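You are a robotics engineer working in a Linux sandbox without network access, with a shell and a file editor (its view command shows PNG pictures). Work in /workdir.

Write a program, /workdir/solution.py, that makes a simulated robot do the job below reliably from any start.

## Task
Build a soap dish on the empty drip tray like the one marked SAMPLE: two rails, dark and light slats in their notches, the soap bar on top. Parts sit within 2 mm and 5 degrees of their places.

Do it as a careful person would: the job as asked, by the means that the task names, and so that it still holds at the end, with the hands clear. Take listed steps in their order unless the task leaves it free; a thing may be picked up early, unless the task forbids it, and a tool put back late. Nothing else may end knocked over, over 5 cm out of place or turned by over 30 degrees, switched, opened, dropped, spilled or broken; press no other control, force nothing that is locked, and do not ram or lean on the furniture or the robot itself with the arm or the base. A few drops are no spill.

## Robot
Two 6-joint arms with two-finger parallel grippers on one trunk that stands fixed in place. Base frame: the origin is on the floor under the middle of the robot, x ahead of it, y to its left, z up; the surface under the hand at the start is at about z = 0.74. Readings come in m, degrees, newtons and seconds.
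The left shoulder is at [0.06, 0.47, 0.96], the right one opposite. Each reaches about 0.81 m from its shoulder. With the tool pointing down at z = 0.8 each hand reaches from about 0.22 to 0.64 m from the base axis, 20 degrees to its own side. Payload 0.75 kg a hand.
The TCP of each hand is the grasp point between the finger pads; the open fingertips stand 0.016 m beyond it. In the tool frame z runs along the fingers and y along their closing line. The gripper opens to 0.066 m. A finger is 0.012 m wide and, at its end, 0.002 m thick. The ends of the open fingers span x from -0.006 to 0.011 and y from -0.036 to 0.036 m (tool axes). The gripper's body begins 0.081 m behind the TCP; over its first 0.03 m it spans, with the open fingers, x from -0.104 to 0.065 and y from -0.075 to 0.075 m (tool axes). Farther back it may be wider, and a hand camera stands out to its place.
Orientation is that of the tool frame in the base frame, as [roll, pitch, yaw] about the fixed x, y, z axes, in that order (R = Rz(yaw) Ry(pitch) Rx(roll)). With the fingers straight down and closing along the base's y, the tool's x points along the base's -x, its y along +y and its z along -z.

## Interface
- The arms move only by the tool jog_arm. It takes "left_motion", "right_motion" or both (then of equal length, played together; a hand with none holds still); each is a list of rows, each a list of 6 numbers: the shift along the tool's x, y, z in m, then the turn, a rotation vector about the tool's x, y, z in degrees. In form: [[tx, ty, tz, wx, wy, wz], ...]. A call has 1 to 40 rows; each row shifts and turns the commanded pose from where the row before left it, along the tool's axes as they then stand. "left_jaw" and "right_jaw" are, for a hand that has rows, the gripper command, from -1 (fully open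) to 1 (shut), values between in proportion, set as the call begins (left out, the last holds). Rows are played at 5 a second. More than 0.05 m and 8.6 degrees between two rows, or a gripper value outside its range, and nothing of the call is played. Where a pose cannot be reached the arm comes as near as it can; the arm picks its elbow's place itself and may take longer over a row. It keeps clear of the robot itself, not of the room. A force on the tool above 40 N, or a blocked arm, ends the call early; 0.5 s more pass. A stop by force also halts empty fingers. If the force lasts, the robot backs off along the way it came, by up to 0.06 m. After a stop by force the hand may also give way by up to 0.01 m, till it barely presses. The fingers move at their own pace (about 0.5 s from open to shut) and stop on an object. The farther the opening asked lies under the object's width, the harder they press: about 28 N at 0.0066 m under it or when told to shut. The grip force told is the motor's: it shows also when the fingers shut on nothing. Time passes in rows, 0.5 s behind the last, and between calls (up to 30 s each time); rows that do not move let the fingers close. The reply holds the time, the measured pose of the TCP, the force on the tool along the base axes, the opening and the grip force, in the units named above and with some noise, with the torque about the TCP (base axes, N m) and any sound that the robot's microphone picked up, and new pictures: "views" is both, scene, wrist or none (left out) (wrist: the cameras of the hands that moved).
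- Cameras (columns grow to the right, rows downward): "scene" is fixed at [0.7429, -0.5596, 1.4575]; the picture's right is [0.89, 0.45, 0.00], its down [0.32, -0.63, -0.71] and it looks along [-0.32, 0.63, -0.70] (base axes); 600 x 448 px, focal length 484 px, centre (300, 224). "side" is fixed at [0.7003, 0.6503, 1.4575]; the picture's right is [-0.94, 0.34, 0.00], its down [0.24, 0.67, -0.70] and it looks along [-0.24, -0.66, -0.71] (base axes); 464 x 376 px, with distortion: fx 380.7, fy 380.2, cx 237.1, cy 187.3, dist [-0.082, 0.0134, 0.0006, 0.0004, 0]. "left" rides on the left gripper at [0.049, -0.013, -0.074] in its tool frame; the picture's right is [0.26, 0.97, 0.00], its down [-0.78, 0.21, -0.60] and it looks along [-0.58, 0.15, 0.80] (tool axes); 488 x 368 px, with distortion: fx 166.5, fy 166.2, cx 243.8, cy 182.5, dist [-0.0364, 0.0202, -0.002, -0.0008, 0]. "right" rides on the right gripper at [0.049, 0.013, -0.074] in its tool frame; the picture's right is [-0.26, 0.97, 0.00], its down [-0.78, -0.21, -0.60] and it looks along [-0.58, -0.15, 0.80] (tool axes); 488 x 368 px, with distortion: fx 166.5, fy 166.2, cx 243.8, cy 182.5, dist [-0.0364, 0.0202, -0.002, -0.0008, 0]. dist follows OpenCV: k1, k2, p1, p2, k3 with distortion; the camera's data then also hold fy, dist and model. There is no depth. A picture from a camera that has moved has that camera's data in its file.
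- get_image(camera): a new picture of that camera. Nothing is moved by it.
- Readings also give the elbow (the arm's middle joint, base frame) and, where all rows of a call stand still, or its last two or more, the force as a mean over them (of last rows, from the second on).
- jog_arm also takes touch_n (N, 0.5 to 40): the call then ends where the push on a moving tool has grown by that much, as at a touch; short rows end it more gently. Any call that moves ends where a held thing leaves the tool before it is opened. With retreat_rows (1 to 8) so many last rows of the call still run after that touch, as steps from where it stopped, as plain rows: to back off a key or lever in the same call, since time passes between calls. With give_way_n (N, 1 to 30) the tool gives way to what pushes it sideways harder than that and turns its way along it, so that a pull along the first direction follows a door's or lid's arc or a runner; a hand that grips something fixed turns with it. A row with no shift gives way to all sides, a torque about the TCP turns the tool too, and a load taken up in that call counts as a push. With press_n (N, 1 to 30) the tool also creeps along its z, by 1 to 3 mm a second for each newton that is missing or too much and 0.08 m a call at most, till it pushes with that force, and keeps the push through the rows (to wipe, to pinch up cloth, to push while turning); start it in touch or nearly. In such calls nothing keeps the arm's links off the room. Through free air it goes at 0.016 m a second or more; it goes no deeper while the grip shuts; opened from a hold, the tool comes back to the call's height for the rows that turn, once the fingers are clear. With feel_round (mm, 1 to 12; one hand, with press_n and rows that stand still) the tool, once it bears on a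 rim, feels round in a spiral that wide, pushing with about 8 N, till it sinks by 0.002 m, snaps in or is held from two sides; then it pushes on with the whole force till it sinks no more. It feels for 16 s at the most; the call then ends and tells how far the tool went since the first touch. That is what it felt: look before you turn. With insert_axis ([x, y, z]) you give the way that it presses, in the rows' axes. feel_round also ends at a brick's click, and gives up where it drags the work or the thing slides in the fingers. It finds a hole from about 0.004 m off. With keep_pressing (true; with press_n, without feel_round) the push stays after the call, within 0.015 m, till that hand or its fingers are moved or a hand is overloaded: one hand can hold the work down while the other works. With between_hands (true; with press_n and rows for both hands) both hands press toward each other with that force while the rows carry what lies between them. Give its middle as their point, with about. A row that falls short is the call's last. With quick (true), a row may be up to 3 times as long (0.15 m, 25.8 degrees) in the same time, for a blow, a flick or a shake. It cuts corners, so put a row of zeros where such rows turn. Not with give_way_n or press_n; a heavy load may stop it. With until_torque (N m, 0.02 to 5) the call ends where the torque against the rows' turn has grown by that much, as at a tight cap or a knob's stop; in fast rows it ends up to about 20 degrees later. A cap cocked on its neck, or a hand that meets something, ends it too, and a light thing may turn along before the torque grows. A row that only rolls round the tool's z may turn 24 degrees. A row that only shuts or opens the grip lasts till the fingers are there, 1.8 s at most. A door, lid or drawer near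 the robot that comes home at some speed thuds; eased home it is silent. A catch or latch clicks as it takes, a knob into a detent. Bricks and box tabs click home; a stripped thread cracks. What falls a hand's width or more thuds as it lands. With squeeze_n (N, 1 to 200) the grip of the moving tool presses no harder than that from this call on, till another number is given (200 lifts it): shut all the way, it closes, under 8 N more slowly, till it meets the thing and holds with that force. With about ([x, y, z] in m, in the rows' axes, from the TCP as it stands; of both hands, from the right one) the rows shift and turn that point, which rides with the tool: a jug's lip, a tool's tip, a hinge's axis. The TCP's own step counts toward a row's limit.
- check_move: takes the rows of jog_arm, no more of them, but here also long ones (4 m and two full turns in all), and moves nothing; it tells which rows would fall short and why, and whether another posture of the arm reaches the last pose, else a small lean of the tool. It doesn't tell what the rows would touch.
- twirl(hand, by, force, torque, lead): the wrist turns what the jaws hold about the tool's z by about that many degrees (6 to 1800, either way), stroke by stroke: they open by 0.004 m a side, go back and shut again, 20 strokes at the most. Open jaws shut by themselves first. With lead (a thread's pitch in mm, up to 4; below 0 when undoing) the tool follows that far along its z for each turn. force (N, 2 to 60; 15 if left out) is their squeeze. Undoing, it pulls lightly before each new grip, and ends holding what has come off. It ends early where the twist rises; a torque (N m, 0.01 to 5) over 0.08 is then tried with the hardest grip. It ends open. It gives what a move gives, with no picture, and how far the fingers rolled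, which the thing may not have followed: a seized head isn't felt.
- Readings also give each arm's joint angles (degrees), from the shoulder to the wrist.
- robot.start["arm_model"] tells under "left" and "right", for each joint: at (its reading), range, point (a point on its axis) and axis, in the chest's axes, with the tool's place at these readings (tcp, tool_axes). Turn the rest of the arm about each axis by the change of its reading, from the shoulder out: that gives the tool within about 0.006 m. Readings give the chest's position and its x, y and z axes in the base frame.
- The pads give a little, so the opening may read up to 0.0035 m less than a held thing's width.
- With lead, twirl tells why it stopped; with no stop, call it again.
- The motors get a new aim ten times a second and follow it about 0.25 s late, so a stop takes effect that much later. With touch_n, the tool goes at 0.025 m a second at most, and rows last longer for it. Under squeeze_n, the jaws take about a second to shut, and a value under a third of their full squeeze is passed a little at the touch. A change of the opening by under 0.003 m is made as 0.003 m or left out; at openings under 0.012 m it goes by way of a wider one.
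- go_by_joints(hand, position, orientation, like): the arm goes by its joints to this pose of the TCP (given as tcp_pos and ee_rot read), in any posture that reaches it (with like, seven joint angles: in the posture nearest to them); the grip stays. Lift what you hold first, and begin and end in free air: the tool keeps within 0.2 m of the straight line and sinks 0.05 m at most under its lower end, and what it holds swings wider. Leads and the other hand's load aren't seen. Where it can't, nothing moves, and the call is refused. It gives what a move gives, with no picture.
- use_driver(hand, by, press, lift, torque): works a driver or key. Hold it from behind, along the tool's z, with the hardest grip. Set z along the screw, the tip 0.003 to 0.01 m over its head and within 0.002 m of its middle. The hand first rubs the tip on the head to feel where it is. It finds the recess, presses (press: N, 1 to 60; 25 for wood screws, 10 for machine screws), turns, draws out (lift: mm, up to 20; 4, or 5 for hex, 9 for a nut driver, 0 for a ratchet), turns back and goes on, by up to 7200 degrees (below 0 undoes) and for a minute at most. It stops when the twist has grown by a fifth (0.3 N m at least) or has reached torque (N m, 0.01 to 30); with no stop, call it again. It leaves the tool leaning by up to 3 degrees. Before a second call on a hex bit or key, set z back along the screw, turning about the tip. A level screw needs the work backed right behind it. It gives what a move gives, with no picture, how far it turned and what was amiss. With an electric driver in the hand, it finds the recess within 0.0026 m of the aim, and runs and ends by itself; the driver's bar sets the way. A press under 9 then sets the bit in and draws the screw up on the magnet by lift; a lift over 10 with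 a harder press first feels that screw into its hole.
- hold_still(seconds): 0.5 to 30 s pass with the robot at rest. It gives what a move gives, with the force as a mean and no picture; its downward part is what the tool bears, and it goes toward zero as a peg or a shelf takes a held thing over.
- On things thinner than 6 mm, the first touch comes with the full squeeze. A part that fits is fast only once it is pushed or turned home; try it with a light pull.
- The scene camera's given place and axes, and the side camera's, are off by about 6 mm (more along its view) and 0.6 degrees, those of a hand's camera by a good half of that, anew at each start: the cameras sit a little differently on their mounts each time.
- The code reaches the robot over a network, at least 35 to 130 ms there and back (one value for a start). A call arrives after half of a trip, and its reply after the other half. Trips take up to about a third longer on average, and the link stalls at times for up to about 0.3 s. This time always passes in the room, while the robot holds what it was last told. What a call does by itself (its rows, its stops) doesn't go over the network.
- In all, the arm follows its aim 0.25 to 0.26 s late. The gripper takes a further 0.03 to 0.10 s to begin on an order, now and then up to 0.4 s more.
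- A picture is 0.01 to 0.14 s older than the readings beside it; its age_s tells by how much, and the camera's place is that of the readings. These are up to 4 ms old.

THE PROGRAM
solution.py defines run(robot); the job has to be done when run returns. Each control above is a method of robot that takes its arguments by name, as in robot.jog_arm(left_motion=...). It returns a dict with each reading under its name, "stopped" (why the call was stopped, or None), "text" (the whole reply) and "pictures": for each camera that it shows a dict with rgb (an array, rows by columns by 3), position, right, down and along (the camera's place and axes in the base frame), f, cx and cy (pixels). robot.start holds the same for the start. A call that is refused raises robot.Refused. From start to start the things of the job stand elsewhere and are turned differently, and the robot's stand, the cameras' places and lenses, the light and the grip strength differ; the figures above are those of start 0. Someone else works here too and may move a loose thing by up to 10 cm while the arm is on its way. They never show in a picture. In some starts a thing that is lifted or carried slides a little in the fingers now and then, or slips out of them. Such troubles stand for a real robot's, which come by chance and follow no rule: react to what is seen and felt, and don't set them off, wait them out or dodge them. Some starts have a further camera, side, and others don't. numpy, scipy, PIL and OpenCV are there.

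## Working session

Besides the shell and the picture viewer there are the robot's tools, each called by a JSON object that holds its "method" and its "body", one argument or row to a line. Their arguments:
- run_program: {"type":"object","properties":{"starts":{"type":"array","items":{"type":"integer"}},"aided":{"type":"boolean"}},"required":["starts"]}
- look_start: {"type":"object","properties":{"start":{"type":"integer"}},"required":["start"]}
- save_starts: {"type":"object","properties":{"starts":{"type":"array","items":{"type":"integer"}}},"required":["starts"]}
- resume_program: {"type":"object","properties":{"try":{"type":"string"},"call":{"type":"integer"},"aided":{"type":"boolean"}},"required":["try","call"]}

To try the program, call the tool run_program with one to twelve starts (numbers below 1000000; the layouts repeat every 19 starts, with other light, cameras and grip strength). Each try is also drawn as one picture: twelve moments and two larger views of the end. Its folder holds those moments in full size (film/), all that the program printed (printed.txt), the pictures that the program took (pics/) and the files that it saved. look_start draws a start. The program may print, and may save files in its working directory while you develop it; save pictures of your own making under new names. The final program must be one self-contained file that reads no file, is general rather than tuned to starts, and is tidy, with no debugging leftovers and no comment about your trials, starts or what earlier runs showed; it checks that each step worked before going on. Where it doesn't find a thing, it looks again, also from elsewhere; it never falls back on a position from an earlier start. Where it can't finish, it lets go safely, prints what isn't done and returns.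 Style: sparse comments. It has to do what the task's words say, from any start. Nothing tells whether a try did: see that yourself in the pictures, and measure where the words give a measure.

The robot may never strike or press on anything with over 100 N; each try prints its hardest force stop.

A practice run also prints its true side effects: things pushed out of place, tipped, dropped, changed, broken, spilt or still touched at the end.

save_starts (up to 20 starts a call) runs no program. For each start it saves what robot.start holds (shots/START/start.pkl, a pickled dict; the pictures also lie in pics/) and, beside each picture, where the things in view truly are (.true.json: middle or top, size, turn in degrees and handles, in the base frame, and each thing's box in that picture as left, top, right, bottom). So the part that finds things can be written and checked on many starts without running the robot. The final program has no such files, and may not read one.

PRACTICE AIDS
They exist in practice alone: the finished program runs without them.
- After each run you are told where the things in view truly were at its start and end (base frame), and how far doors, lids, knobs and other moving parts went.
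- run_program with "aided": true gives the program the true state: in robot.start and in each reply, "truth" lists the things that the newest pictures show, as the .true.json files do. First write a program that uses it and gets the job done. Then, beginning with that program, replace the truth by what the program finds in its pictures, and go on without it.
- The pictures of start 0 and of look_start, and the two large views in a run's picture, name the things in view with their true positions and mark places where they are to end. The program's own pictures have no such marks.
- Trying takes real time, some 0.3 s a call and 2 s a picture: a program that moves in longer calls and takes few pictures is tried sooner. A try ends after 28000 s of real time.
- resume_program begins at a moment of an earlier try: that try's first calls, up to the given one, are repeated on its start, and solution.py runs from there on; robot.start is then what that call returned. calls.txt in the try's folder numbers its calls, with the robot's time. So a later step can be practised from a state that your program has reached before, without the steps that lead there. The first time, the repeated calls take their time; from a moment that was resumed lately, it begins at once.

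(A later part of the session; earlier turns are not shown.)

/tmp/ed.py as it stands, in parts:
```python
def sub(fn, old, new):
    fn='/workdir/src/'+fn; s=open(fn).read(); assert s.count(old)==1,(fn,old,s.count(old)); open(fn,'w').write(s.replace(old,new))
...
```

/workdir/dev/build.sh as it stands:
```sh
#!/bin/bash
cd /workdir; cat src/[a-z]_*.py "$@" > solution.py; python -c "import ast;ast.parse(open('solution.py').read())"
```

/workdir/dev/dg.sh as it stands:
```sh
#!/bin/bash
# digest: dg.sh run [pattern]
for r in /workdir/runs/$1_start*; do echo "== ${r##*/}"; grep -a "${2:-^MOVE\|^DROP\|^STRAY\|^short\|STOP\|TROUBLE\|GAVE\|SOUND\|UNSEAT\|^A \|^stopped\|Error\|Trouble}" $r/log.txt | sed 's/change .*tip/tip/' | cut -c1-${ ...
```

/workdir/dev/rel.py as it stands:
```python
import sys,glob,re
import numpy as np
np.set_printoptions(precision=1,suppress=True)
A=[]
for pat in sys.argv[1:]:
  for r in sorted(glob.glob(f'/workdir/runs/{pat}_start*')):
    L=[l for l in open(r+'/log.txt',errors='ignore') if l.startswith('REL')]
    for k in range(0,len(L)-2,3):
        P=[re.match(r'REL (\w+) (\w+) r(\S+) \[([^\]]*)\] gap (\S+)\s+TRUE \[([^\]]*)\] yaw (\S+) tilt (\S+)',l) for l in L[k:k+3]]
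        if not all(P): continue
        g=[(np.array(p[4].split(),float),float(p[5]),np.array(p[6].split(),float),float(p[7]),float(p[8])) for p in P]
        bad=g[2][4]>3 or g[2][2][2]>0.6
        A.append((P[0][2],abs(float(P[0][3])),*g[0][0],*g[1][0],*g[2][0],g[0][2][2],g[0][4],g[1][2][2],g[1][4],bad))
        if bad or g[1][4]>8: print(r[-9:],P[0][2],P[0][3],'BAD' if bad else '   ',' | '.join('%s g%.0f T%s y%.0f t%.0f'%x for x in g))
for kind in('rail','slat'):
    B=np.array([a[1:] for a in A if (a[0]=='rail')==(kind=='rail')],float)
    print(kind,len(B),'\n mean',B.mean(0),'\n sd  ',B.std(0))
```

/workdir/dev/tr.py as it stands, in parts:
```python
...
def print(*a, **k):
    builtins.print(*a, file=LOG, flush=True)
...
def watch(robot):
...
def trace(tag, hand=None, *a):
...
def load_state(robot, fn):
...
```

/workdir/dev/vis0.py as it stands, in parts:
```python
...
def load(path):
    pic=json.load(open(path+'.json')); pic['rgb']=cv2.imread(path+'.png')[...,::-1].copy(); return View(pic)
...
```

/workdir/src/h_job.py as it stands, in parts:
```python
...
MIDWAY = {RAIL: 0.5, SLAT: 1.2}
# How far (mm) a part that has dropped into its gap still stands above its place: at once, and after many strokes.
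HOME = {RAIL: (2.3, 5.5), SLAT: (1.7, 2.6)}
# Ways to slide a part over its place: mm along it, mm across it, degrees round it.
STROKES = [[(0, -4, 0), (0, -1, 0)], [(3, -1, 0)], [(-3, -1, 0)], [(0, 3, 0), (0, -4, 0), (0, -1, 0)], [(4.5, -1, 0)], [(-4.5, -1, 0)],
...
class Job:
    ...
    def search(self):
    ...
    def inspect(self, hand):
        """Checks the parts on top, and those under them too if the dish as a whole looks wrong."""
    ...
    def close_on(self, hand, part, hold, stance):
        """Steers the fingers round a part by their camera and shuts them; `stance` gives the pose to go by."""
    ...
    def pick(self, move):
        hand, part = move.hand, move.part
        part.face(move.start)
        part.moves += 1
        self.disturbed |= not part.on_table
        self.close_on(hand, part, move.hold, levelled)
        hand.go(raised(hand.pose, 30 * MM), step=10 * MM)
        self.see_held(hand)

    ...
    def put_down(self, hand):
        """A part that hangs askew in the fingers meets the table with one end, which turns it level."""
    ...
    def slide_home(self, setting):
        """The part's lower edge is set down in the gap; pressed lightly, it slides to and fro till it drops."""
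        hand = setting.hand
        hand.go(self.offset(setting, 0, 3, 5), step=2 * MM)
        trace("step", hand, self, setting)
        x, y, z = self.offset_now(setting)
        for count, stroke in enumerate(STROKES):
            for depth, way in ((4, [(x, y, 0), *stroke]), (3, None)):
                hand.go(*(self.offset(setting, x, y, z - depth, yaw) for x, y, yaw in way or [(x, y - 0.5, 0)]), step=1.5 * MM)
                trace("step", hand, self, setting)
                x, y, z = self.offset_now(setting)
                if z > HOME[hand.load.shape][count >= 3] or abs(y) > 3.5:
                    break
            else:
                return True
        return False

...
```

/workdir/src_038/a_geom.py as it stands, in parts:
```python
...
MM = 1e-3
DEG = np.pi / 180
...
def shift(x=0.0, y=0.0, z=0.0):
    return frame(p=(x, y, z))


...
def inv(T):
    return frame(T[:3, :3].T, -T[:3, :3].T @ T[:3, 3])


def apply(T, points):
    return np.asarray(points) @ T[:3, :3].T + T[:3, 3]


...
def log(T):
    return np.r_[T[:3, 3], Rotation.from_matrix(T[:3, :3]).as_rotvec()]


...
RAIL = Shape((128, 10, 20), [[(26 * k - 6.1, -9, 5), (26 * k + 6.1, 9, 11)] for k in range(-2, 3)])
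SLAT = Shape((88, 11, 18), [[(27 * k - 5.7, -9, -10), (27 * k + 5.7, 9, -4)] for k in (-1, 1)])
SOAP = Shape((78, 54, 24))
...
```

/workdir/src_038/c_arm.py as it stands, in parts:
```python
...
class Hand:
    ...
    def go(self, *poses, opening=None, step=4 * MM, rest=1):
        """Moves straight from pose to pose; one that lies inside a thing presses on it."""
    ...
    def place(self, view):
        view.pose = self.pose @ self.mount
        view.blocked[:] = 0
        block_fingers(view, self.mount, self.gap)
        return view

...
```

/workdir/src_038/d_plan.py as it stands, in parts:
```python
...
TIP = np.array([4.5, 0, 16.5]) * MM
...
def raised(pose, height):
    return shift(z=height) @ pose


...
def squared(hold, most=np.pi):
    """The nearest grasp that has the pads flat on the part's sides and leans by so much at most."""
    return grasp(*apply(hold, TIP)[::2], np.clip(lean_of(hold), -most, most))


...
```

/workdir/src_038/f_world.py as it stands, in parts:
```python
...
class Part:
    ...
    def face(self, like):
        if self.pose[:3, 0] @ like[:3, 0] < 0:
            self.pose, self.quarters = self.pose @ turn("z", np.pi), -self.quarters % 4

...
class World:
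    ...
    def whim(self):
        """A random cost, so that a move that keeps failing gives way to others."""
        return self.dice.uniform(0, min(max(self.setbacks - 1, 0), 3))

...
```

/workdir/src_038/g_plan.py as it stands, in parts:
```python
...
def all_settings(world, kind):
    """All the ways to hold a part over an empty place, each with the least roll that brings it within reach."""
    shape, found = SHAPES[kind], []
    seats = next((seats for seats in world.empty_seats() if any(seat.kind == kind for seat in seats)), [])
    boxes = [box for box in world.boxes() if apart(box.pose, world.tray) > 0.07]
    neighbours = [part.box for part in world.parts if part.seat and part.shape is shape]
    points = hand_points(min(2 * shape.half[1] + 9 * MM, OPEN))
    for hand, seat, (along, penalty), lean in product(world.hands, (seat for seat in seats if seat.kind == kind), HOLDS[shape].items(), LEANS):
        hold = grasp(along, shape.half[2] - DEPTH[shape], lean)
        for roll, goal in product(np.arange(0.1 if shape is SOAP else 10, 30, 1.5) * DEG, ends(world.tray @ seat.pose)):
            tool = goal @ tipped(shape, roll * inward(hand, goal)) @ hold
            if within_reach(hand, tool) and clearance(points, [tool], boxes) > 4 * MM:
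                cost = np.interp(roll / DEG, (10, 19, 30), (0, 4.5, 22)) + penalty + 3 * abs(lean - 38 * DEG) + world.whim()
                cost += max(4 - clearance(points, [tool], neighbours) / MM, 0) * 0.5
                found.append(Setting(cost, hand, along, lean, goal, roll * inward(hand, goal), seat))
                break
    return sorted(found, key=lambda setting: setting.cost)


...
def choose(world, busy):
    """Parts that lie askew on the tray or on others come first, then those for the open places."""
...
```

{"method": "run_program", "body": {
  "starts": [1054,1073,66,47,1130,1111,32,1149],
  "aided": true
}}

```text
start 1054: the program ran to its end; ended at 981 s after 431 calls; force stops 0; side effects: none; picture: runs/045_start1054/film.png
truly, at the start (base frame, m): notched rail middle [0.383, -0.133, 0.75], turned 18.0 degrees; notched rail middle [0.514, 0.003, 0.75], turned 93.0 degrees; dark slat middle [0.376, 0.299, 0.749], turned 141.0 degrees; light slat middle [0.512, 0.156, 0.749], turned -122.0 degrees; dark slat middle [0.377, 0.203, 0.749], turned -93.0 degrees; light slat middle [0.497, 0.264, 0.749], turned 37.0 degrees; dark slat middle [0.347, -0.007, 0.749], turned -2.0 degrees; spearmint soap bar middle [0.685, 0.319, 0.752], turned -104.0 degrees; rosemary scent bottle middle [0.498, -0.255, 0.788], turned -87.0 degrees; spearmint scent bottle middle [0.588, -0.235, 0.788], turned -86.0 degrees; drip tray middle [0.638, 0.08, 0.748], turned -90.0 degrees
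truly, at the end (base frame, m): notched rail middle [0.666, 0.08, 0.758], turned -91.0 degrees; notched rail middle [0.612, 0.08, 0.758], turned 89.0 degrees; dark slat middle [0.639, 0.08, 0.767], turned -1.0 degrees; light slat middle [0.639, 0.054, 0.767], turned 179.0 degrees; dark slat middle [0.639, 0.132, 0.767], turned 179.0 degrees; light slat middle [0.639, 0.106, 0.767], turned -1.0 degrees; dark slat middle [0.638, 0.028, 0.767], turned -1.0 degrees; spearmint soap bar middle [0.637, 0.08, 0.788], turned 90.0 degrees; rosemary scent bottle middle [0.498, -0.255, 0.788], turned -87.0 degrees; spearmint scent bottle middle [0.588, -0.235, 0.788], turned -86.0 degrees
seated 8 t 981.0

start 1073: the program ran to its end; ended at 856 s after 363 calls; force stops 0; side effects: none; picture: runs/045_start1073/film.png
truly, at the start (base frame, m): notched rail middle [0.383, -0.133, 0.75], turned 18.0 degrees; notched rail middle [0.514, 0.003, 0.75], turned 93.0 degrees; dark slat middle [0.376, 0.299, 0.749], turned 141.0 degrees; light slat middle [0.512, 0.156, 0.749], turned -122.0 degrees; dark slat middle [0.377, 0.203, 0.749], turned -93.0 degrees; light slat middle [0.497, 0.264, 0.749], turned 37.0 degrees; dark slat middle [0.347, -0.007, 0.749], turned -2.0 degrees; spearmint soap bar middle [0.685, 0.319, 0.752], turned -104.0 degrees; rosemary scent bottle middle [0.498, -0.255, 0.788], turned -87.0 degrees; drip tray middle [0.638, 0.08, 0.748], turned -90.0 degrees; spearmint scent bottle middle [0.588, -0.235, 0.788], turned -86.0 degrees
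truly, at the end (base frame, m): notched rail middle [0.665, 0.08, 0.758], turned -91.0 degrees; notched rail middle [0.61, 0.081, 0.758], turned 90.0 degrees; dark slat middle [0.638, 0.133, 0.767], turned -1.0 degrees; light slat middle [0.637, 0.055, 0.767], turned 178.0 degrees; dark slat middle [0.637, 0.081, 0.767], turned 179.0 degrees; light slat middle [0.638, 0.107, 0.767], turned -1.0 degrees; dark slat middle [0.637, 0.029, 0.767], turned 179.0 degrees; spearmint soap bar middle [0.638, 0.081, 0.788], turned 90.0 degrees; rosemary scent bottle middle [0.498, -0.255, 0.788], turned -87.0 degrees; spearmint scent bottle middle [0.588, -0.235, 0.788], turned -86.0 degrees
seated 8 t 855.8

start 66: the program ran to its end; ended at 863 s after 354 calls; force stops 0; side effects: none; picture: runs/045_start66/film.png
truly, at the start (base frame, m): notched rail middle [0.383, -0.133, 0.75], turned 18.0 degrees; notched rail middle [0.514, 0.003, 0.75], turned 93.0 degrees; dark slat middle [0.376, 0.299, 0.749], turned 141.0 degrees; light slat middle [0.512, 0.156, 0.749], turned -122.0 degrees; dark slat middle [0.377, 0.203, 0.749], turned -93.0 degrees; light slat middle [0.497, 0.264, 0.749], turned 37.0 degrees; dark slat middle [0.347, -0.007, 0.749], turned -2.0 degrees; spearmint soap bar middle [0.685, 0.319, 0.752], turned -104.0 degrees; rosemary scent bottle middle [0.498, -0.255, 0.788], turned -87.0 degrees; spearmint scent bottle middle [0.588, -0.235, 0.788], turned -86.0 degrees; drip tray middle [0.638, 0.08, 0.748], turned -90.0 degrees
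truly, at the end (base frame, m): notched rail middle [0.665, 0.079, 0.758], turned -90.0 degrees; notched rail middle [0.611, 0.081, 0.758], turned 90.0 degrees; dark slat middle [0.639, 0.132, 0.767], turned -2.0 degrees; light slat middle [0.638, 0.054, 0.767], turned 178.0 degrees; dark slat middle [0.638, 0.08, 0.767], turned 179.0 degrees; light slat middle [0.638, 0.106, 0.767], turned -1.0 degrees; dark slat middle [0.638, 0.028, 0.767], turned -1.0 degrees; spearmint soap bar middle [0.638, 0.081, 0.788], turned -90.0 degrees; rosemary scent bottle middle [0.498, -0.255, 0.788], turned -87.0 degrees; spearmint scent bottle middle [0.588, -0.235, 0.788], turned -86.0 degrees
seated 8 t 862.9

start 47: the program ran to its end; ended at 892 s after 382 calls; force stops 0; side effects: none; picture: runs/045_start47/film.png
truly, at the start (base frame, m): notched rail middle [0.383, -0.133, 0.75], turned 18.0 degrees; notched rail middle [0.514, 0.003, 0.75], turned 93.0 degrees; dark slat middle [0.376, 0.3, 0.749], turned 141.0 degrees; light slat middle [0.512, 0.156, 0.749], turned -122.0 degrees; dark slat middle [0.377, 0.203, 0.749], turned -93.0 degrees; light slat middle [0.497, 0.264, 0.749], turned 37.0 degrees; dark slat middle [0.347, -0.006, 0.749], turned -2.0 degrees; spearmint soap bar middle [0.684, 0.32, 0.752], turned -104.0 degrees; rosemary scent bottle middle [0.498, -0.255, 0.788], turned -87.0 degrees; spearmint scent bottle middle [0.588, -0.235, 0.788], turned -86.0 degrees; drip tray middle [0.638, 0.08, 0.748], turned -90.0 degrees
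truly, at the end (base frame, m): notched rail middle [0.664, 0.081, 0.758], turned -90.0 degrees; notched rail middle [0.61, 0.082, 0.758], turned 90.0 degrees; dark slat middle [0.637, 0.081, 0.767], turned -1.0 degrees; light slat middle [0.637, 0.055, 0.767], turned 179.0 degrees; dark slat middle [0.637, 0.133, 0.767], turned 179.0 degrees; light slat middle [0.637, 0.107, 0.767], turned -1.0 degrees; dark slat middle [0.636, 0.029, 0.767], turned -1.0 degrees; spearmint soap bar middle [0.637, 0.081, 0.788], turned 90.0 degrees; rosemary scent bottle middle [0.498, -0.255, 0.788], turned -87.0 degrees; spearmint scent bottle middle [0.588, -0.235, 0.788], turned -86.0 degrees
seated 8 t 892.3

start 1130: the program ran to its end; ended at 1188 s after 514 calls; force stops 0; side effects: none; picture: runs/045_start1130/film.png
truly, at the start (base frame, m): notched rail middle [0.383, -0.133, 0.75], turned 18.0 degrees; notched rail middle [0.514, 0.003, 0.75], turned 93.0 degrees; dark slat middle [0.376, 0.3, 0.749], turned 141.0 degrees; light slat middle [0.512, 0.156, 0.749], turned -122.0 degrees; dark slat middle [0.377, 0.203, 0.749], turned -93.0 degrees; light slat middle [0.497, 0.264, 0.749], turned 37.0 degrees; dark slat middle [0.347, -0.006, 0.749], turned -2.0 degrees; spearmint soap bar middle [0.684, 0.32, 0.752], turned -104.0 degrees; rosemary scent bottle middle [0.498, -0.255, 0.788], turned -87.0 degrees; spearmint scent bottle middle [0.588, -0.235, 0.788], turned -86.0 degrees; drip tray middle [0.638, 0.08, 0.748], turned -90.0 degrees
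truly, at the end (base frame, m): notched rail middle [0.665, 0.081, 0.758], turned -90.0 degrees; notched rail middle [0.611, 0.081, 0.758], turned 90.0 degrees; dark slat middle [0.638, 0.133, 0.767], turned 0.0 degrees; light slat middle [0.638, 0.055, 0.767], turned 180.0 degrees; dark slat middle [0.638, 0.081, 0.767], turned -180.0 degrees; light slat middle [0.638, 0.107, 0.767], turned 0.0 degrees; dark slat middle [0.638, 0.029, 0.767], turned 0.0 degrees; spearmint soap bar middle [0.638, 0.081, 0.788], turned 90.0 degrees; rosemary scent bottle middle [0.498, -0.255, 0.788], turned -87.0 degrees; spearmint scent bottle middle [0.588, -0.235, 0.788], turned -86.0 degrees
seated 8 t 1187.5

start 1111: the program ran to its end; ended at 852 s after 356 calls; force stops 0; side effects: none; picture: runs/045_start1111/film.png
truly, at the start (base frame, m): notched rail middle [0.383, -0.133, 0.75], turned 18.0 degrees; notched rail middle [0.514, 0.003, 0.75], turned 93.0 degrees; dark slat middle [0.376, 0.3, 0.749], turned 141.0 degrees; light slat middle [0.512, 0.156, 0.749], turned -122.0 degrees; dark slat middle [0.377, 0.203, 0.749], turned -93.0 degrees; light slat middle [0.497, 0.264, 0.749], turned 37.0 degrees; dark slat middle [0.347, -0.006, 0.749], turned -2.0 degrees; spearmint soap bar middle [0.684, 0.32, 0.752], turned -104.0 degrees; rosemary scent bottle middle [0.498, -0.255, 0.788], turned -87.0 degrees; spearmint scent bottle middle [0.588, -0.235, 0.788], turned -86.0 degrees; drip tray middle [0.638, 0.08, 0.748], turned -90.0 degrees; eucalyptus scent bottle middle [0.683, -0.265, 0.788], turned -96.0 degrees
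truly, at the end (base frame, m): notched rail middle [0.664, 0.081, 0.758], turned -90.0 degrees; notched rail middle [0.61, 0.082, 0.758], turned 90.0 degrees; dark slat middle [0.638, 0.133, 0.767], turned -1.0 degrees; light slat middle [0.637, 0.055, 0.767], turned 179.0 degrees; dark slat middle [0.637, 0.081, 0.767], turned 179.0 degrees; light slat middle [0.638, 0.107, 0.767], turned -1.0 degrees; dark slat middle [0.637, 0.029, 0.767], turned 179.0 degrees; spearmint soap bar middle [0.637, 0.081, 0.788], turned 90.0 degrees; rosemary scent bottle middle [0.498, -0.255, 0.788], turned -87.0 degrees; spearmint scent bottle middle [0.588, -0.235, 0.788], turned -86.0 degrees
seated 8 t 852.4

start 32: the program ran to its end; ended at 849 s after 357 calls; force stops 0; side effects: none; picture: runs/045_start32/film.png
truly, at the start (base frame, m): notched rail middle [0.368, 0.042, 0.75], turned -87.0 degrees; notched rail middle [0.581, -0.208, 0.75], turned -56.0 degrees; dark slat middle [0.478, 0.236, 0.749], turned 148.0 degrees; light slat middle [0.469, -0.116, 0.749], turned 5.0 degrees; dark slat middle [0.42, -0.196, 0.749], turned 118.0 degrees; light slat middle [0.322, 0.151, 0.749], turned -92.0 degrees; dark slat middle [0.615, 0.205, 0.749], turned 21.0 degrees; spearmint soap bar middle [0.447, 0.112, 0.752], turned -28.0 degrees; drip tray middle [0.588, -0.02, 0.748], turned -90.0 degrees; rosemary scent bottle middle [0.448, -0.355, 0.788], turned -87.0 degrees
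truly, at the end (base frame, m): notched rail middle [0.562, -0.019, 0.758], turned -90.0 degrees; notched rail middle [0.616, -0.02, 0.758], turned 90.0 degrees; dark slat middle [0.589, -0.071, 0.767], turned 0.0 degrees; light slat middle [0.589, -0.046, 0.767], turned 0.0 degrees; dark slat middle [0.589, -0.02, 0.767], turned 180.0 degrees; light slat middle [0.589, 0.007, 0.767], turned 180.0 degrees; dark slat middle [0.589, 0.032, 0.767], turned 0.0 degrees; spearmint soap bar middle [0.588, -0.019, 0.788], turned 90.0 degrees; rosemary scent bottle middle [0.448, -0.355, 0.788], turned -87.0 degrees; spearmint scent bottle middle [0.538, -0.335, 0.788], turned -86.0 degrees; eucalyptus scent bottle middle [0.633, -0.365, 0.788], turned -96.0 degrees
seated 8 t 849.4

start 1149: the program ran to its end; ended at 871 s after 361 calls; force stops 0; side effects: none; picture: runs/045_start1149/film.png
truly, at the start (base frame, m): notched rail middle [0.383, -0.133, 0.75], turned 18.0 degrees; notched rail middle [0.514, 0.003, 0.75], turned 93.0 degrees; dark slat middle [0.376, 0.299, 0.749], turned 141.0 degrees; light slat middle [0.512, 0.156, 0.749], turned -122.0 degrees; dark slat middle [0.377, 0.203, 0.749], turned -93.0 degrees; light slat middle [0.497, 0.264, 0.749], turned 37.0 degrees; dark slat middle [0.347, -0.007, 0.749], turned -2.0 degrees; spearmint soap bar middle [0.685, 0.319, 0.752], turned -104.0 degrees; drip tray middle [0.638, 0.08, 0.748], turned -90.0 degrees; rosemary scent bottle middle [0.498, -0.255, 0.788], turned -87.0 degrees
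truly, at the end (base frame, m): notched rail middle [0.664, 0.08, 0.758], turned -90.0 degrees; notched rail middle [0.61, 0.081, 0.758], turned 90.0 degrees; dark slat middle [0.637, 0.133, 0.767], turned -1.0 degrees; light slat middle [0.637, 0.055, 0.767], turned 179.0 degrees; dark slat middle [0.637, 0.08, 0.767], turned 179.0 degrees; light slat middle [0.637, 0.106, 0.767], turned -1.0 degrees; dark slat middle [0.637, 0.028, 0.767], turned 179.0 degrees; spearmint soap bar middle [0.637, 0.081, 0.788], turned 90.0 degrees; rosemary scent bottle middle [0.498, -0.255, 0.788], turned -87.0 degrees; spearmint scent bottle middle [0.588, -0.235, 0.788], turned -86.0 degrees
seated 8 t 871.3
```

```bash
cd /workdir; python3 dev/rel.py 045; dev/dg.sh 045 '^A \|TROUBLE\|short\|STOP\|SOUND' | tr '\n' ';' | cut -c1-1500
```

```text
start1054 dark -16 BAD [-0.4  1.8  2. ] g10 T[ 0. -1.  2.] y0 t16 | [-0.8  4.6  2. ] g18 T[0. 0. 3.] y-1 t16 | [-2.   3.6 33.9] g18 T[0. 1. 3.] y0 t12
start1054 dark -16     [-0.6  1.8  0.7] g10 T[ 0. -1.  3.] y-1 t16 | [-0.7  4.6  2.1] g18 T[ 0. -1.  2.] y-1 t14 | [-1.6  5.3 35.6] g18 T[0. 0. 0.] y-1 t0
start1073 dark -18 BAD [-0.7  3.1  1.6] g10 T[0. 1. 3.] y0 t18 | [-1.9  6.5  2.3] g17 T[-1.  3.  4.] y3 t23 | [-2.6  5.3 33.9] g18 T[-1.  1.  2.] y0 t34
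start1111 dark -18 BAD [2.1 3.4 1.3] g10 T[1. 1. 4.] y-1 t18 | [-0.1  5.8  3.3] g17 T[-0.  2.  3.] y0 t31 | [-1.4  6.5 35.7] g18 T[-0.  2.  3.] y-1 t37
start1111 dark -12     [1.  1.1 0.3] g10 T[ 2. -1.  1.] y0 t11 | [0.2 3.2 0.8] g18 T[ 1. -1.  1.] y-1 t9 | [-1.5  1.3 29.2] g18 T[-0. -0. -0.] y-1 t0
start1130 rail 20 BAD [2.4 2.2 5.1] g9 T[ 3. -2.  8.] y-1 t21 | [3.2 5.1 7.1] g22 T[3. 0. 4.] y0 t4 | [ 4.5  4.1 38.8] g22 T[3. 0. 4.] y0 t4
start1130 dark -13     [0.1 1.6 0.3] g10 T[-0. -1.  2.] y-1 t14 | [-1.2  5.2  1.6] g18 T[-0. -0.  2.] y-1 t11 | [-3.8  3.3 27.4] g18 T[-1. -0.  0.] y-1 t0
start1149 dark -15 BAD [1.5 3.1 1.7] g10 T[2. 1. 4.] y0 t15 | [1.8 3.8 3.1] g20 T[1. 1. 2.] y0 t35 | [ 1.9  4.5 37.5] g20 T[1. 1. 2.] y-1 t34
5_start47 dark -16 BAD [1.4 2.7 0.8] g10 T[ 1. -0.  3.] y-1 t16 | [-0.5  5.8  1.3] g17 T[-0.  1.  3.] y1 t24 | [-2.1  5.4 33. ] g18 T[-0. -0.  2.] y0 t32
rail 17 
 mean [15.1 -0.   0.6  1.6 -0.1  3.   2.7 -0.4  2.4 35.7  2.8 15.8  0.2  0.2
  0.1] 
 sd   [4.8 0.8 1.2 1.5 1.3 1.8 1.9 1.9 2.1 2.4 1.7 5.2 0.9 0.9 0.2]
slat 46 
 mean [11.2  0.5  0.6  0.5 -0.   1.3 -0.4 -0.9  0.9 31.7  1.7 11.5  0.4  3.5
  0.1] 
 sd   [2.4 1.1 1.  0.7 1.4 2.2 2.2 1.9 2.3 3.3 1.  2.3 1.  8.6 0.3]
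== 045_start1054;TROUBLE None the dark part is not where it was seen;A dark part sits badly; setting it again.;  STOP 370 stopped in row 5 (left hand): the held thing left the tool; the commanded pose is now the measured one;short left stopped in row 5 (left hand): the held thing left the tool; the commanded pose is now the measured one;TROUBLE None the left arm was stopped in row 5 (left hand): the held thing left the tool; the commanded pose is now the measured one;== 045_start1073;A dark part sits badly; setting it again.;== 045_start1111;A dark part sits badly; setting it again.;== 045_start1130;A rail part sits badly; setting it again.;TROUBLE None the dish is not as it was left;TROUBLE None the dish is not as it was left;A light part sits badly; setting it again.;A soap part sits badly; setting it again.;TROUBLE None the soap part has slid in the fingers;== 045_start1149;TROUBLE None the dark part is not where it was seen;A dark part sits badly; setting it again.;== 045_start32;TROUBLE None the dark part is not where it was seen;TROUBLE None the soap part has slid in the fingers;== 045_start47;A dark part sits badly; setting it again.;== 045_start66;TROUBLE None the soap part is not where it was seen;  STOP 317 stopped in row 5 (left hand): the held thing left the tool; the commanded pose is now the measured one;short left stopped in row 5 (left hand): the held thing left the tool; the commanded pose is now the measured one;TROUBLE None the left arm was stopped in row 5
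```

```bash
cd /workdir; cat > dev/sl2.py <<'E'
import sys,glob,re
import numpy as np
lo=float(sys.argv[1]); kind=sys.argv[2]
for pat in sys.argv[3:]:
  for r in sorted(glob.glob(f'/workdir/runs/{pat}_start*')):
    for m in open(r+'/log.txt',errors='ignore').read().split('\nMOVE ')[1:]:
        h=m.split('\n')[0]
        if 'SEAT' not in h or not re.search(kind,h): continue
        roll=float(re.search(r' r(-?[\d.]+)$',h).group(1))
        if abs(roll)<lo: continue
        pre=m.split('REL home')[0]
        steps=[np.array(s.split(),float) for s in re.findall(r'\n  step \[([^\]]*)\]',pre)]
        home=re.search(r'REL home.*TRUE (.*)',m); up=re.search(r'REL up.*TRUE.*tilt (.*)',m)
        held=re.findall(r'\n  held .* d \[([^\]]*)\]',pre)
        if not steps: continue
        print(r[-9:].replace('start','')[-5:],' '.join(re.findall(r' ([lr] c\S+ a\S+ l\S+)',h)[0].split()[2:]),'r%.0f'%roll,'d',held[-1] if held else '','|',' '.join('(%.0f %.1f %.1f)'%tuple(s) for s in steps[-8:]),len(steps),'|',home and home.group(1).replace('yaw ','y').replace('tilt ','t'),'->',up and up.group(1))
E
python3 dev/sl2.py 13 'dark|light' 042 045 | cut -c1-260
```

```text
1054 a-5 l42 r-14 d  0.  -1.1 -0.  | (0 3.5 7.1) (-0 0.6 4.8) (1 1.3 2.6) (-2 1.1 4.6) (-1 1.4 2.6) (2 2.9 2.0) (2 3.5 2.2) 7 | [1. 0. 2.] y0 t15 -> 0
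1073 a2 l42 r-16 d -0.2 -1.5 -2.8 | (-3 0.6 4.6) (0 -0.1 4.0) (-0 3.9 4.4) (-1 1.1 2.1) (2 1.9 2.1) (-2 1.6 2.3) (-2 1.1 2.0) (-1 1.0 2.2) 14 | [-1. -3.  6.] y-1 t17 -> 0
1111 a2 l42 r-18 d  0.3  0.3 -0.9 | (0 1.9 5.4) (1 0.0 4.0) (2 1.7 3.7) (-2 0.6 4.3) (-1 0.4 3.1) (2 1.8 1.6) (2 1.8 1.5) 7 | [ 1.9 -0.   3. ] y1 t17 -> 32
1130 a-5 l42 r-16 d -0.4 -1.8  0.  | (2 4.0 9.1) (-0 0.9 7.8) (2 1.4 7.7) (-2 -0.0 4.5) (-1 0.7 1.3) (0 2.0 2.2) 6 | [ 1. -0.  3.] y0 t16 -> 31
1130 a-12 l42 r-13 d  0.5  0.2 -0.8 | (2 4.8 10.1) (0 -0.5 7.3) (2 0.4 3.9) (-1 -0.0 4.3) (-0 0.5 1.0) (1 1.8 1.3) 6 | [ 1.9 -0.   3. ] y0 t13 -> 0
1149 a-5 l38 r-16 d  0.1 -0.6 -0.5 | (0 3.8 6.3) (-1 0.6 1.5) (0 1.4 1.4) 3 | [ 0. -0.  3.] y0 t16 -> 14
1149 a-12 l33 r-16 d  0.9 -1.5 -0.2 | (-0 2.8 5.2) (-1 0.6 3.4) (1 1.0 1.4) (1 1.0 1.6) 4 | [ 0. -2.  4.] y0 t17 -> 25
2_47 a-5 l38 r-18 d -0.1 -0.  -0.6 | (1 2.5 5.3) (-2 -0.6 2.5) (0 0.2 1.2) (1 1.0 0.3) 4 | [ 1.9 -1.   2. ] y0 t18 -> 0
2_66 a-5 l38 r-18 d -0.  -1.1  0.4 | (-1 1.6 2.0) (0 0.9 1.7) (1 1.5 1.6) 3 | [ 1. -1.  2.] y0 t17 -> 0
1054 a-5 l42 r-16 d -1.  -1.2  0.2 | (-1 3.4 3.7) (-1 1.1 2.2) (1 2.3 2.0) (-2 1.2 2.1) (-0 1.5 2.0) (-0 1.8 2.0) 6 | [ 0. -1.  2.] y0 t16 -> 12
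1054 a-12 l42 r-13 d  0.5 -0.9  0.3 | (1 3.7 6.4) (-1 0.5 4.1) (2 1.9 3.1) (-2 1.3 2.4) (-1 1.3 1.1) (-1 1.8 0.7) 6 | [ 0. -1.  3.] y-1 t16 -> 0
1073 a2 l42 r-18 d -0.7 -0.7  0.  | (0 3.0 5.3) (-1 1.1 2.8) (1 2.8 1.9) (-2 2.6 2.2) (-1 2.6 2.0) (-1 3.1 1.6) 6 | [0. 1. 3.] y0 t18 -> 34
1111 a2 l42 r-18 d  1.2 -1.1 -1.2 | (0 3.3 5.3) (-1 0.6 3.2) (2 2.0 2.1) (-2 1.6 4.1) (-1 0.6 3.3) (2 2.9 1.5) (2 3.4 1.3) 7 | [1. 1. 4.] y-1 t18 -> 37
1130 a-5 l42 r-13 d  0.6 -1.4 -1.1 | (1 4.2 8.0) (-2 1.0 4.0) (0 1.4 1.2) (0 1.6 0.3) 4 | [-0. -1.  2.] y-1 t14 -> 0
1149 a-5 l42 r-14 d  1.  -1.4 -1.1 | (-0 3.4 4.9) (-2 0.8 2.3) (1 2.4 1.6) (2 3.1 1.7) 4 | [2. 1. 4.] y0 t15 -> 34
1149 a-12 l38 r-13 d  0.5 -0.8 -0.2 | (-0 1.9 1.9) (0 0.5 1.2) (2 0.6 0.8) 3 | [ 1. -1.  2.] y0 t13 -> 0
5_47 a-5 l38 r-16 d  0.6 -1.1 -0.8 | (-0 2.7 5.9) (-2 1.3 2.6) (1 2.3 1.0) (1 2.7 0.8) 4 | [ 1. -0.  3.] y-1 t16 -> 32
5_66 a-5 l42 r-16 d  0.4 -0.   0.8 | (0 2.9 6.1) (-1 0.3 2.2) (1 1.7 1.8) (-2 0.4 2.5) (-2 0.2 1.9) (-2 0.5 1.8) 6 | [-1. -1.  2.] y0 t16 -> 0
```

```bash
cd /workdir; python3 dev/sl2.py 13 'rail' 042 045 | cut -c1-240; grep -a -A75 "^A rail part sits" runs/045_start1130/log.txt | grep -av "^  step\|refit" | sed 's/ err .* v0/ v0/; s/change .*tip/tip/' | cut -c1-150 | head -50
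```

```text
1054 a-36 l33 r20 d -0.4  0.7  0.6 | (1 3.4 7.0) (-1 -0.2 5.5) (0 0.8 3.2) (-2 0.8 2.4) (-1 1.0 2.4) (-1 1.2 2.1) 6 | [ 0.4 -3.   3. ] y0 t21 -> 0
1073 a-36 l38 r20 d  0.2 -0.3  0.8 | (0 4.9 8.8) (-1 0.0 6.2) (0 1.0 3.2) (-1 1.3 2.6) (-1 1.7 2.4) (-1 2.1 2.1) 6 | [-1. -3.  3.] y0 t21 -> 0
1111 a-36 l38 r20 d 0.4 0.1 0.3 | (-0 2.9 6.1) (0 0.2 4.2) (0 1.3 2.3) (-1 0.9 2.8) (-1 0.5 4.0) (-1 0.8 4.0) 6 | [ 0. -3.  5.] y0 t21 -> 0
1130 a-36 l38 r20 d  0.5 -0.2  0.7 | (0 3.2 5.8) (-1 -1.0 2.6) (-0 0.7 1.0) (-0 0.9 1.1) 4 | [ 0. -2.  3.] y0 t21 -> 0
1149 a-36 l38 r20 d 0.1 0.2 0.6 | (-0 3.8 6.6) (-1 0.4 3.2) (1 2.0 3.1) (-2 0.8 2.9) (-1 1.0 2.2) (-1 1.2 1.8) 6 | [ 0.4 -3.   3. ] y0 t21 -> 0
2_32 a-36 l33 r-18 d  0.1 -0.9  1.6 | (-0 4.4 6.6) (-1 0.6 2.5) (-1 1.5 1.5) (-1 1.4 1.5) 4 | [ 0. -2.  2.] y0 t16 -> 0
2_47 a-36 l38 r20 d -0.4  0.1  1.3 | (0 1.3 3.8) (1 0.9 3.0) (1 2.2 3.0) (-0 1.1 3.4) (0 1.2 2.9) (1 1.6 3.1) 6 | [ 0. -3.  3.] y0 t21 -> 0
2_66 a-36 l33 r20 d 0.6 0.7 0.4 | (1 5.2 8.3) (-1 -0.2 3.4) (0 1.5 1.7) (0 1.5 1.8) 4 | [-0. -2.  3.] y0 t20 -> 0
1054 a-36 l38 r20 d -0.3  0.5  0.1 | (0 4.3 7.2) (-1 0.8 3.9) (0 2.6 1.7) (0 2.9 1.8) 4 | [ 0. -2.  3.] y0 t20 -> 0
1073 a-36 l38 r20 d -0.   0.4  1.2 | (-0 3.0 5.6) (-2 0.3 3.7) (-1 1.7 2.0) (-1 1.9 2.1) 4 | [ 0. -3.  3.] y0 t21 -> 0
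1111 a-36 l38 r20 d 0.7 1.  0.9 | (1 3.8 7.8) (-2 0.2 5.5) (0 2.5 2.7) (-1 1.5 3.0) (-1 1.0 3.2) (-1 1.4 2.9) 6 | [ 0. -2.  3.] y0 t21 -> 0
1130 a-36 l38 r20 d  0.2 -0.1  0.9 | (0 4.5 7.8) (-0 0.8 6.6) (1 1.8 4.5) (-2 0.8 3.1) (0 1.2 3.1) (2 2.2 5.1) 6 | [ 3. -2.  8.] y-1 t21 -> 4
1130 a-36 l38 r19 d  2.4 -1.2 -1.9 | (0 1.8 4.8) (-1 -1.4 0.4) (-1 -1.8 -0.5) 3 | [ 0. -4.  5.] y0 t21 -> 0
1149 a-36 l38 r20 d 0.5 0.4 0.9 | (-1 3.5 6.6) (-1 0.4 4.7) (-0 1.3 2.6) (-1 1.1 2.8) (-1 1.3 2.2) (-0 1.8 2.4) 6 | [ 1. -3.  3.] y0 t21 -> 0
5_32 a-36 l38 r-18 d  0.4 -0.8  0.5 | (-1 4.4 7.5) (-1 -0.9 3.5) (-0 0.2 1.5) (-0 0.3 1.5) 4 | [ 1. -2.  3.] y0 t17 -> 0
5_47 a-36 l38 r20 d 0.2 0.4 0.6 | (-1 2.8 6.3) (-0 0.6 4.0) (0 1.3 2.8) (-1 0.7 3.4) (-1 1.1 2.9) (-1 1.5 2.8) 6 | [ 0. -3.  3.] y0 t22 -> 0
5_66 a-36 l38 r20 d 0.4 1.1 0.9 | (-0 3.6 6.5) (-0 -0.4 3.8) (0 1.6 4.5) (-1 0.3 2.9) (0 -0.3 3.0) (0 -0.5 3.3) 6 | [ 0. -3.  4.] y0 t21 -> 0
A rail part sits badly; setting it again.
MOVE 120 t333 rail [28 -3] l c23.7 a-11 l38 p-28 SEAT [27  0] r25.0
  tray left agree 0.90 inn [-1.7  1.4  0.2 -0.   0.3  0.1] v041
  held rail agree 0.99 tip [-9.6  3.8 47.5] lean 40.9 v042 TRUE [27. -3. 14.] -90.0 tilt 4 d [0.9 0.4 0.7] -0.2
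  tray left agree 0.93 inn [ 0.4 -0.1  0.6 -0.  -0.2 -0.1] v043
  held rail agree 0.95 tip [-10.6  -0.4  16.7] lean 41.1 v044 TRUE [27. -3. 14.] -90.0 tilt 4 d [0.9 0.1 0. ] -0.3
  down miss [ 0.5 -0.   0.9] F [-2.3  0.3  7. ] gap 19.5
  shut miss [-1.2 -2.3  1.1] F [-1.9  1.3  6.4] gap 11.2
  held rail agree 0.79 tip [-9.2  0.1  4.2] lean 37.7 v045 TRUE [22. -3. 34.] -91.0 tilt 25 d [ 3.6 -1.3  3.4] 0.0
  tray left agree 0.63 inn [ 0.9 -2.4  5.5 -3.1 -0.4 -0.1] v046
TROUBLE None the dish is not as it was left
Trying again, as the dish is not as it was left.
  stage [-119.  -43.] -60
  held rail agree 0.89 tip [-9.3  0.3  4.7] lean 37.2 v047 TRUE [-126.  -43.   22.] -60.0 tilt 3 d [ 3.6 -1.   3.3] -0.3
  tray left agree 0.69 inn [ 0.6 -3.7  2.  -0.1 -0.3  0.2] v048
  tray left agree 0.74 inn [ 1.1 -0.8  1.1 -2.5 -0.4  0.1] v049
MOVE 150 t396 rail [-118  -44] l c7.3 a-36 l33 p0 SEAT [27  0] r19.0
  held rail agree 0.76 tip [-38.7  -0.3  39.3] lean 32.7 v050 TRUE [-121.  -45.   -1.] -60.0 tilt 0 d [ 2.4 -1.3  2.4] 0.2
  held rail agree 0.74 tip [-36.1  -1.7  19. ] lean 33.0 v051 TRUE [-121.  -45.   -1.] -60.0 tilt 0 d [ 3.1 -1.   2.8] 0.4
  down miss [-0.3 -0.8  0.2] F [-7.2  5.2  4.6] gap 26.0
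  shut miss [ 1.5 -0.7  0.7] F [-4.6  3.5  3.7] gap 9.0
  held rail agree 0.77 tip [-35.2  -0.    4.2] lean 32.7 v052 TRUE [-120.  -42.   24.] -59.0 tilt 1 d [ 2.4 -1.8  2.7] -0.2
  tray left agree 0.68 inn [-2.3 -1.   5.9 -2.6  0.2 -0.4] v053
  held rail agree 0.86 tip [-35.8  -0.6   5.6] lean 32.6 v054 TRUE [23.  5. 35.] -90.0 tilt 20 d [ 2.3 -1.1 -2.7] 0.5
  tray left agree 0.58 inn [ 0.5  0.1  0.  -1.7  0.3  0.3] v055
TROUBLE None the dish is not as it was left
Trying again, as the dish is not as it was left.
  stage [-119.  -43.] -60
  held rail agree 0.73 tip [-35.3   0.1   4.4] lean 32.6 v056 TRUE [-123.  -46.   30.] -60.0 tilt 2 d [ 2.4  3.  -2.5] 0.4
  tray left agree 0.69 inn [-1.   0.7 -2.1  0.4  0.4  0.3] v057
  tray left agree 0.73 inn [ 6.5 -1.8 -3.8 -2.5 -0.4  0.8] v058
MOVE 177 t457 rail [-119  -43] l c7.0 a-36 l38 p0 SEAT [27  0] r19.0
  held rail agree 0.78 tip [-41.3  -1.5  38.4] lean 37.5 v059 TRUE [-120.  -46.   -1.] -60.0 tilt 0 d [ 3.4 -0.1  3.8] 0.2
  held rail agree 0.68 tip [-36.4  -0.3  18.2] lean 37.8 v060 TRUE [-120.  -46.   -1.] -60.0 tilt 0 d [2.9 0.1 3.3] 0.3
  down miss [ 1.  -0.5  1.1] F [-3.9  2.4  2.8] gap 26.0
  shut miss [ 0.6 -0.2  0.6] F [-4.9  3.3  4. ] gap 9.0
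  held rail agree 0.88 tip [-36.    0.4   3.7] lean 37.8 v061 TRUE [-122.  -43.   23.] -60.0 tilt 1 d [ 2.7 -0.7  3.4] 0.2
  tray left agree 0.67 inn [-4.8 -1.6  4.8 -2.7  1.1  0. ] v062
  held rail agree 0.83 tip [-36.7  -1.    5.1] lean 44.4 v063 TRUE [25.  7. 32.] -87.0 tilt 22 d [ 2.9 -0.2 -0.6] -1.2
  tray left agree 0.67 inn [ 1.6 -0.1  2.5 -0.   0.1 -0.2] v064
  held rail agree 0.90 tip [-36.4   0.4   5.4] lean 43.9 v065 TRUE [24.  0. 26.] -90.0 tilt 22 d [ 2.4 -1.2 -1.9] 0.3
REL home rail r19 [-0.6 -1.8 -0.5] gap 9.0  TRUE [ 0. -4.  5.] yaw 0 tilt 21
  loosened 12.1 [ 50.9 -18.3  24.1] F [ 3.7 -1.3 -0.3]
REL open rail r19 [-0.2  3.4  0.6] gap 22.0  TRUE [ 0.  0. -0.] yaw 0 tilt 0
REL up rail r19 [-0.2  1.1 29.5] gap 22.0  TRUE [ 0.  0. -0.] yaw 0 tilt 0
  tray left agree 0.79 inn [ 1.9  3.4 -4.9  0.7  0.1  0.5] v066
  tray left agree 0.93 inn [ 4.5 -1.2 -2.8  1.  -0.4  0.3] v067
  seat rail agree 0.96 [ 0.3  0.2 -0.2 -0.1  0.1 -0. ] v068 TRUE [27.  0. 10.] -90.0 tilt 0 d [ 0.2 -0.3 -0.2] -0.0
MOVE 207 t519 dark [-258  125] l c0.0 a2 l38 p0 SEAT [0 0] r-10.0
  held dark agree 0.85 tip [ 1.   0.9 38.7] lean 38.2 v069 TRUE [-261.  123.    1.] -93.0 tilt 0 d [1.  2.5 0.1] -0.6
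```

```bash
cd /workdir; python3 - <<'E'
exec(open('/tmp/ed.py').read())
sub('g_plan.py','''                cost = np.interp(roll / DEG, (10, 19, 30), (0, 4.5, 22)) + penalty + 3 * abs(lean - 38 * DEG) + world.whim()
''','''                cost = np.interp(roll / DEG, (10, EASY_ROLL[shape], 30), (0, 0.5 * (EASY_ROLL[shape] - 10), 22))
                cost += penalty + 3 * abs(lean - 38 * DEG) + world.whim()
''')
sub('g_plan.py','''LEANS = ''','''# Up to which roll (degrees) a part goes in readily.
EASY_ROLL = {RAIL: 19, SLAT: 12, SOAP: 19}
LEANS = ''')
sub('h_job.py','''# How far (mm) a part that has dropped into its gap still stands above its place: at once, and after many strokes.
HOME = {RAIL: (2.3, 5.5), SLAT: (1.7, 2.6)}
''','''# How far (mm) along, across and above its place a part may seem that has dropped in: at once, and after many strokes.
HOME = {RAIL: ((2, 3.2, 2.6), (2.2, 3.5, 4.5)), SLAT: ((3, 1.9, 1.7), (3.5, 2.4, 2.6))}
''')
sub('h_job.py','''way or [(x, y - 0.5, 0)])''','''way or [(x, min(y, 0) - 0.5, 0)])''')
sub('h_job.py','''                if z > HOME[hand.load.shape][count >= 3] or abs(y) > 3.5:
''','''                if (np.array([abs(x), abs(y), z]) > HOME[hand.load.shape][count >= 3]).any():
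''')
sub('h_job.py','''        hand, part = move.hand, move.part
        part.face(move.start)
        part.moves += 1
        self.disturbed |= not part.on_table
        self.close_on(hand, part, move.hold, levelled)
        hand.go(raised(hand.pose, 30 * MM), step=10 * MM)
''','''        """A part is drawn out of its gap along the fingers' tilt, so that what it drags up falls back into its place."""
        hand, part = move.hand, move.part
        part.face(move.start)
        part.moves += 1
        self.disturbed |= not part.on_table
        self.close_on(hand, part, move.hold, levelled)
        way = UP if part.on_table else (hand.pose @ inv(squared(hand.hold)))[:3, 2]
        free = shift(*way * 16 * MM) @ hand.pose
        hand.go(free, raised(free, 15 * MM), step=10 * MM if part.on_table else 3 * MM)
''')
E
grep -n "^UP\|\bUP\b" src/*.py | head -3; python3 - <<'E'
import re,glob,numpy as np
# how the new limits would treat the accepted end states so far
for kind,pat in(('rail','rail'),('slat','dark|light')):
    A=[]
    for f in glob.glob('/workdir/runs/04[25]_start*/log.txt'):
        for m in re.finditer(r'REL home (%s) r(\S+) \[([^\]]*)\]'%pat,open(f,errors='ignore').read()):
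            A.append([abs(float(m[2])),*map(float,m[3].split())])
    A=np.array(A); B=A[A[:,0]<13]
    print(kind,len(B),'|x|',np.sort(abs(B[:,1]))[-6:],'|y|',np.sort(abs(B[:,2]))[-6:])
E
```

```text
src/a_geom.py:165:UPPER, BEND = np.linalg.norm(ELBOW), np.arctan2(ELBOW[0], ELBOW[2])
src/h_job.py:263:        way = UP if part.on_table else (hand.pose @ inv(squared(hand.hold)))[:3, 2]
rail 16 |x| [0.6 0.6 0.7 0.7 0.8 0.9] |y| [0.8 0.9 1.2 1.2 1.2 1.3]
slat 76 |x| [2.1 2.2 2.3 2.8 2.8 3.3] |y| [1.2 1.3 1.3 1.3 1.4 1.7]
```

```bash
cd /workdir; python3 - <<'E'
exec(open('/tmp/ed.py').read())
sub('h_job.py','SLAT: ((3, 1.9, 1.7), (3.5, 2.4, 2.6))','SLAT: ((4, 1.9, 1.7), (4, 2.4, 2.6))')
sub('h_job.py','''        way = UP if part.on_table else (hand.pose @ inv(squared(hand.hold)))[:3, 2]
        free = shift(*way * 16 * MM) @ hand.pose
        hand.go(free, raised(free, 15 * MM), step=10 * MM if part.on_table else 3 * MM)
''','''        if not part.on_table:
            tilt = (hand.pose @ inv(squared(hand.hold)))[:3, 2]
            hand.go(shift(*tilt * 18 * MM) @ hand.pose, step=3 * MM)
        hand.go(raised(hand.pose, 30 * MM), step=10 * MM)
''')
E
cat > dev/x12.py <<'E'


def run(robot):
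    robot = watch(robot)
    job = load_state(robot, STATE); w = job.world
    move = choose(w, job.busy); trace('move', move.hand, move)
    hand = move.hand
    def show(tag):
        r = robot.get_image(camera=hand.name)
        T = [(t['name'][:4], np.round((np.array(t['centre']) - TRUTH['tray'][:3, 3]) * 1000).tolist(), t.get('tilt')) for t in r['truth'] if 'rail' in t['name'] or 'tray' in t['name']]
        builtins.print(tag, 'tip', apply(inv(w.tray), apply(hand.pose, TIP)) / MM, 'gap %.1f' % (hand.gap / MM), T)
    go = hand.go
    def g2(*a, **k):
        if hand.load: show('before')
        go(*a, **k)
    hand.go = g2
    job.pick(move); del hand.go
    show('picked')
    job.put_down(hand); job.inspect(hand); show('end')
E
echo "STATE='/workdir/runs/045_start1130/state120.pkl'" > /tmp/st.py; dev/build.sh dev/tr.py /tmp/st.py dev/x12.py
```

```text
(no output)
```

{"method": "resume_program", "body": {
  "try": "045_start1130",
  "call": 120,
  "aided": true
}}

```text
start 1130: the program ran to its end; ended at 387 s after 28 calls; force stops 0; side effects: none; picture: runs/046_start1130/film.png
truly, at the start (base frame, m): notched rail middle [0.383, -0.133, 0.75], turned 18.0 degrees; notched rail middle [0.514, 0.003, 0.75], turned 93.0 degrees; dark slat middle [0.376, 0.3, 0.749], turned 141.0 degrees; light slat middle [0.512, 0.156, 0.749], turned -122.0 degrees; dark slat middle [0.377, 0.203, 0.749], turned -93.0 degrees; light slat middle [0.497, 0.264, 0.749], turned 37.0 degrees; dark slat middle [0.347, -0.006, 0.749], turned -2.0 degrees; spearmint soap bar middle [0.684, 0.32, 0.752], turned -104.0 degrees; rosemary scent bottle middle [0.498, -0.255, 0.788], turned -87.0 degrees; spearmint scent bottle middle [0.588, -0.235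, 0.788], turned -86.0 degrees; drip tray middle [0.638, 0.08, 0.748], turned -90.0 degrees
truly, at the end (base frame, m): notched rail middle [0.519, 0.033, 0.75], turned -61.0 degrees; notched rail middle [0.61, 0.081, 0.758], turned 90.0 degrees; dark slat middle [0.376, 0.3, 0.749], turned 141.0 degrees; light slat middle [0.512, 0.156, 0.749], turned -122.0 degrees; dark slat middle [0.377, 0.203, 0.749], turned -93.0 degrees; light slat middle [0.497, 0.264, 0.749], turned 37.0 degrees; dark slat middle [0.347, -0.006, 0.749], turned -2.0 degrees; spearmint soap bar middle [0.684, 0.32, 0.752], turned -104.0 degrees; drip tray middle [0.637, 0.081, 0.748], turned -90.0 degrees; sample soap dish middle [0.835, 0.158, 0.786], turned -107.0 degrees; spearmint scent bottle middle [0.588, -0.235, 0.788], turned -86.0 degrees; rosemary scent bottle middle [0.498, -0.255, 0.788], turned -87.0 degrees; eucalyptus scent bottle middle [0.683, -0.265, 0.788], turned -96.0 degrees
before tip [  5.3 -27.   17.2] gap 11.2 [('notc', [25.0, -3.0, 15.0], 12), ('notc', [-27.0, 0.0, 10.0], 0), ('drip', [0.0, 0.0, 0.0], 0)]
before tip [  6.2 -19.8  31.4] gap 9.3 [('notc', [21.0, -3.0, 20.0], 24), ('notc', [-29.0, -1.0, 4.0], 12), ('drip', [0.0, 0.0, 0.0], 12)]
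picked tip [  6.  -18.2  55.5] gap 9.0 [('notc', [20.0, -4.0, 52.0], 25), ('notc', [-27.0, 0.0, 10.0], 0), ('drip', [0.0, 0.0, 0.0], 0)]
end tip [-3.2 51.2 59. ] gap 66.0 [('notc', [-118.0, -48.0, 2.0], 0), ('notc', [-27.0, 0.0, 10.0], 0), ('drip', [0.0, 0.0, 0.0], 0)]
```

```bash
cd /workdir; echo "STATE='/workdir/runs/039_start1054/state113.pkl'" > /tmp/st.py; dev/build.sh dev/tr.py /tmp/st.py dev/x12.py
```

```text
(no output)
```

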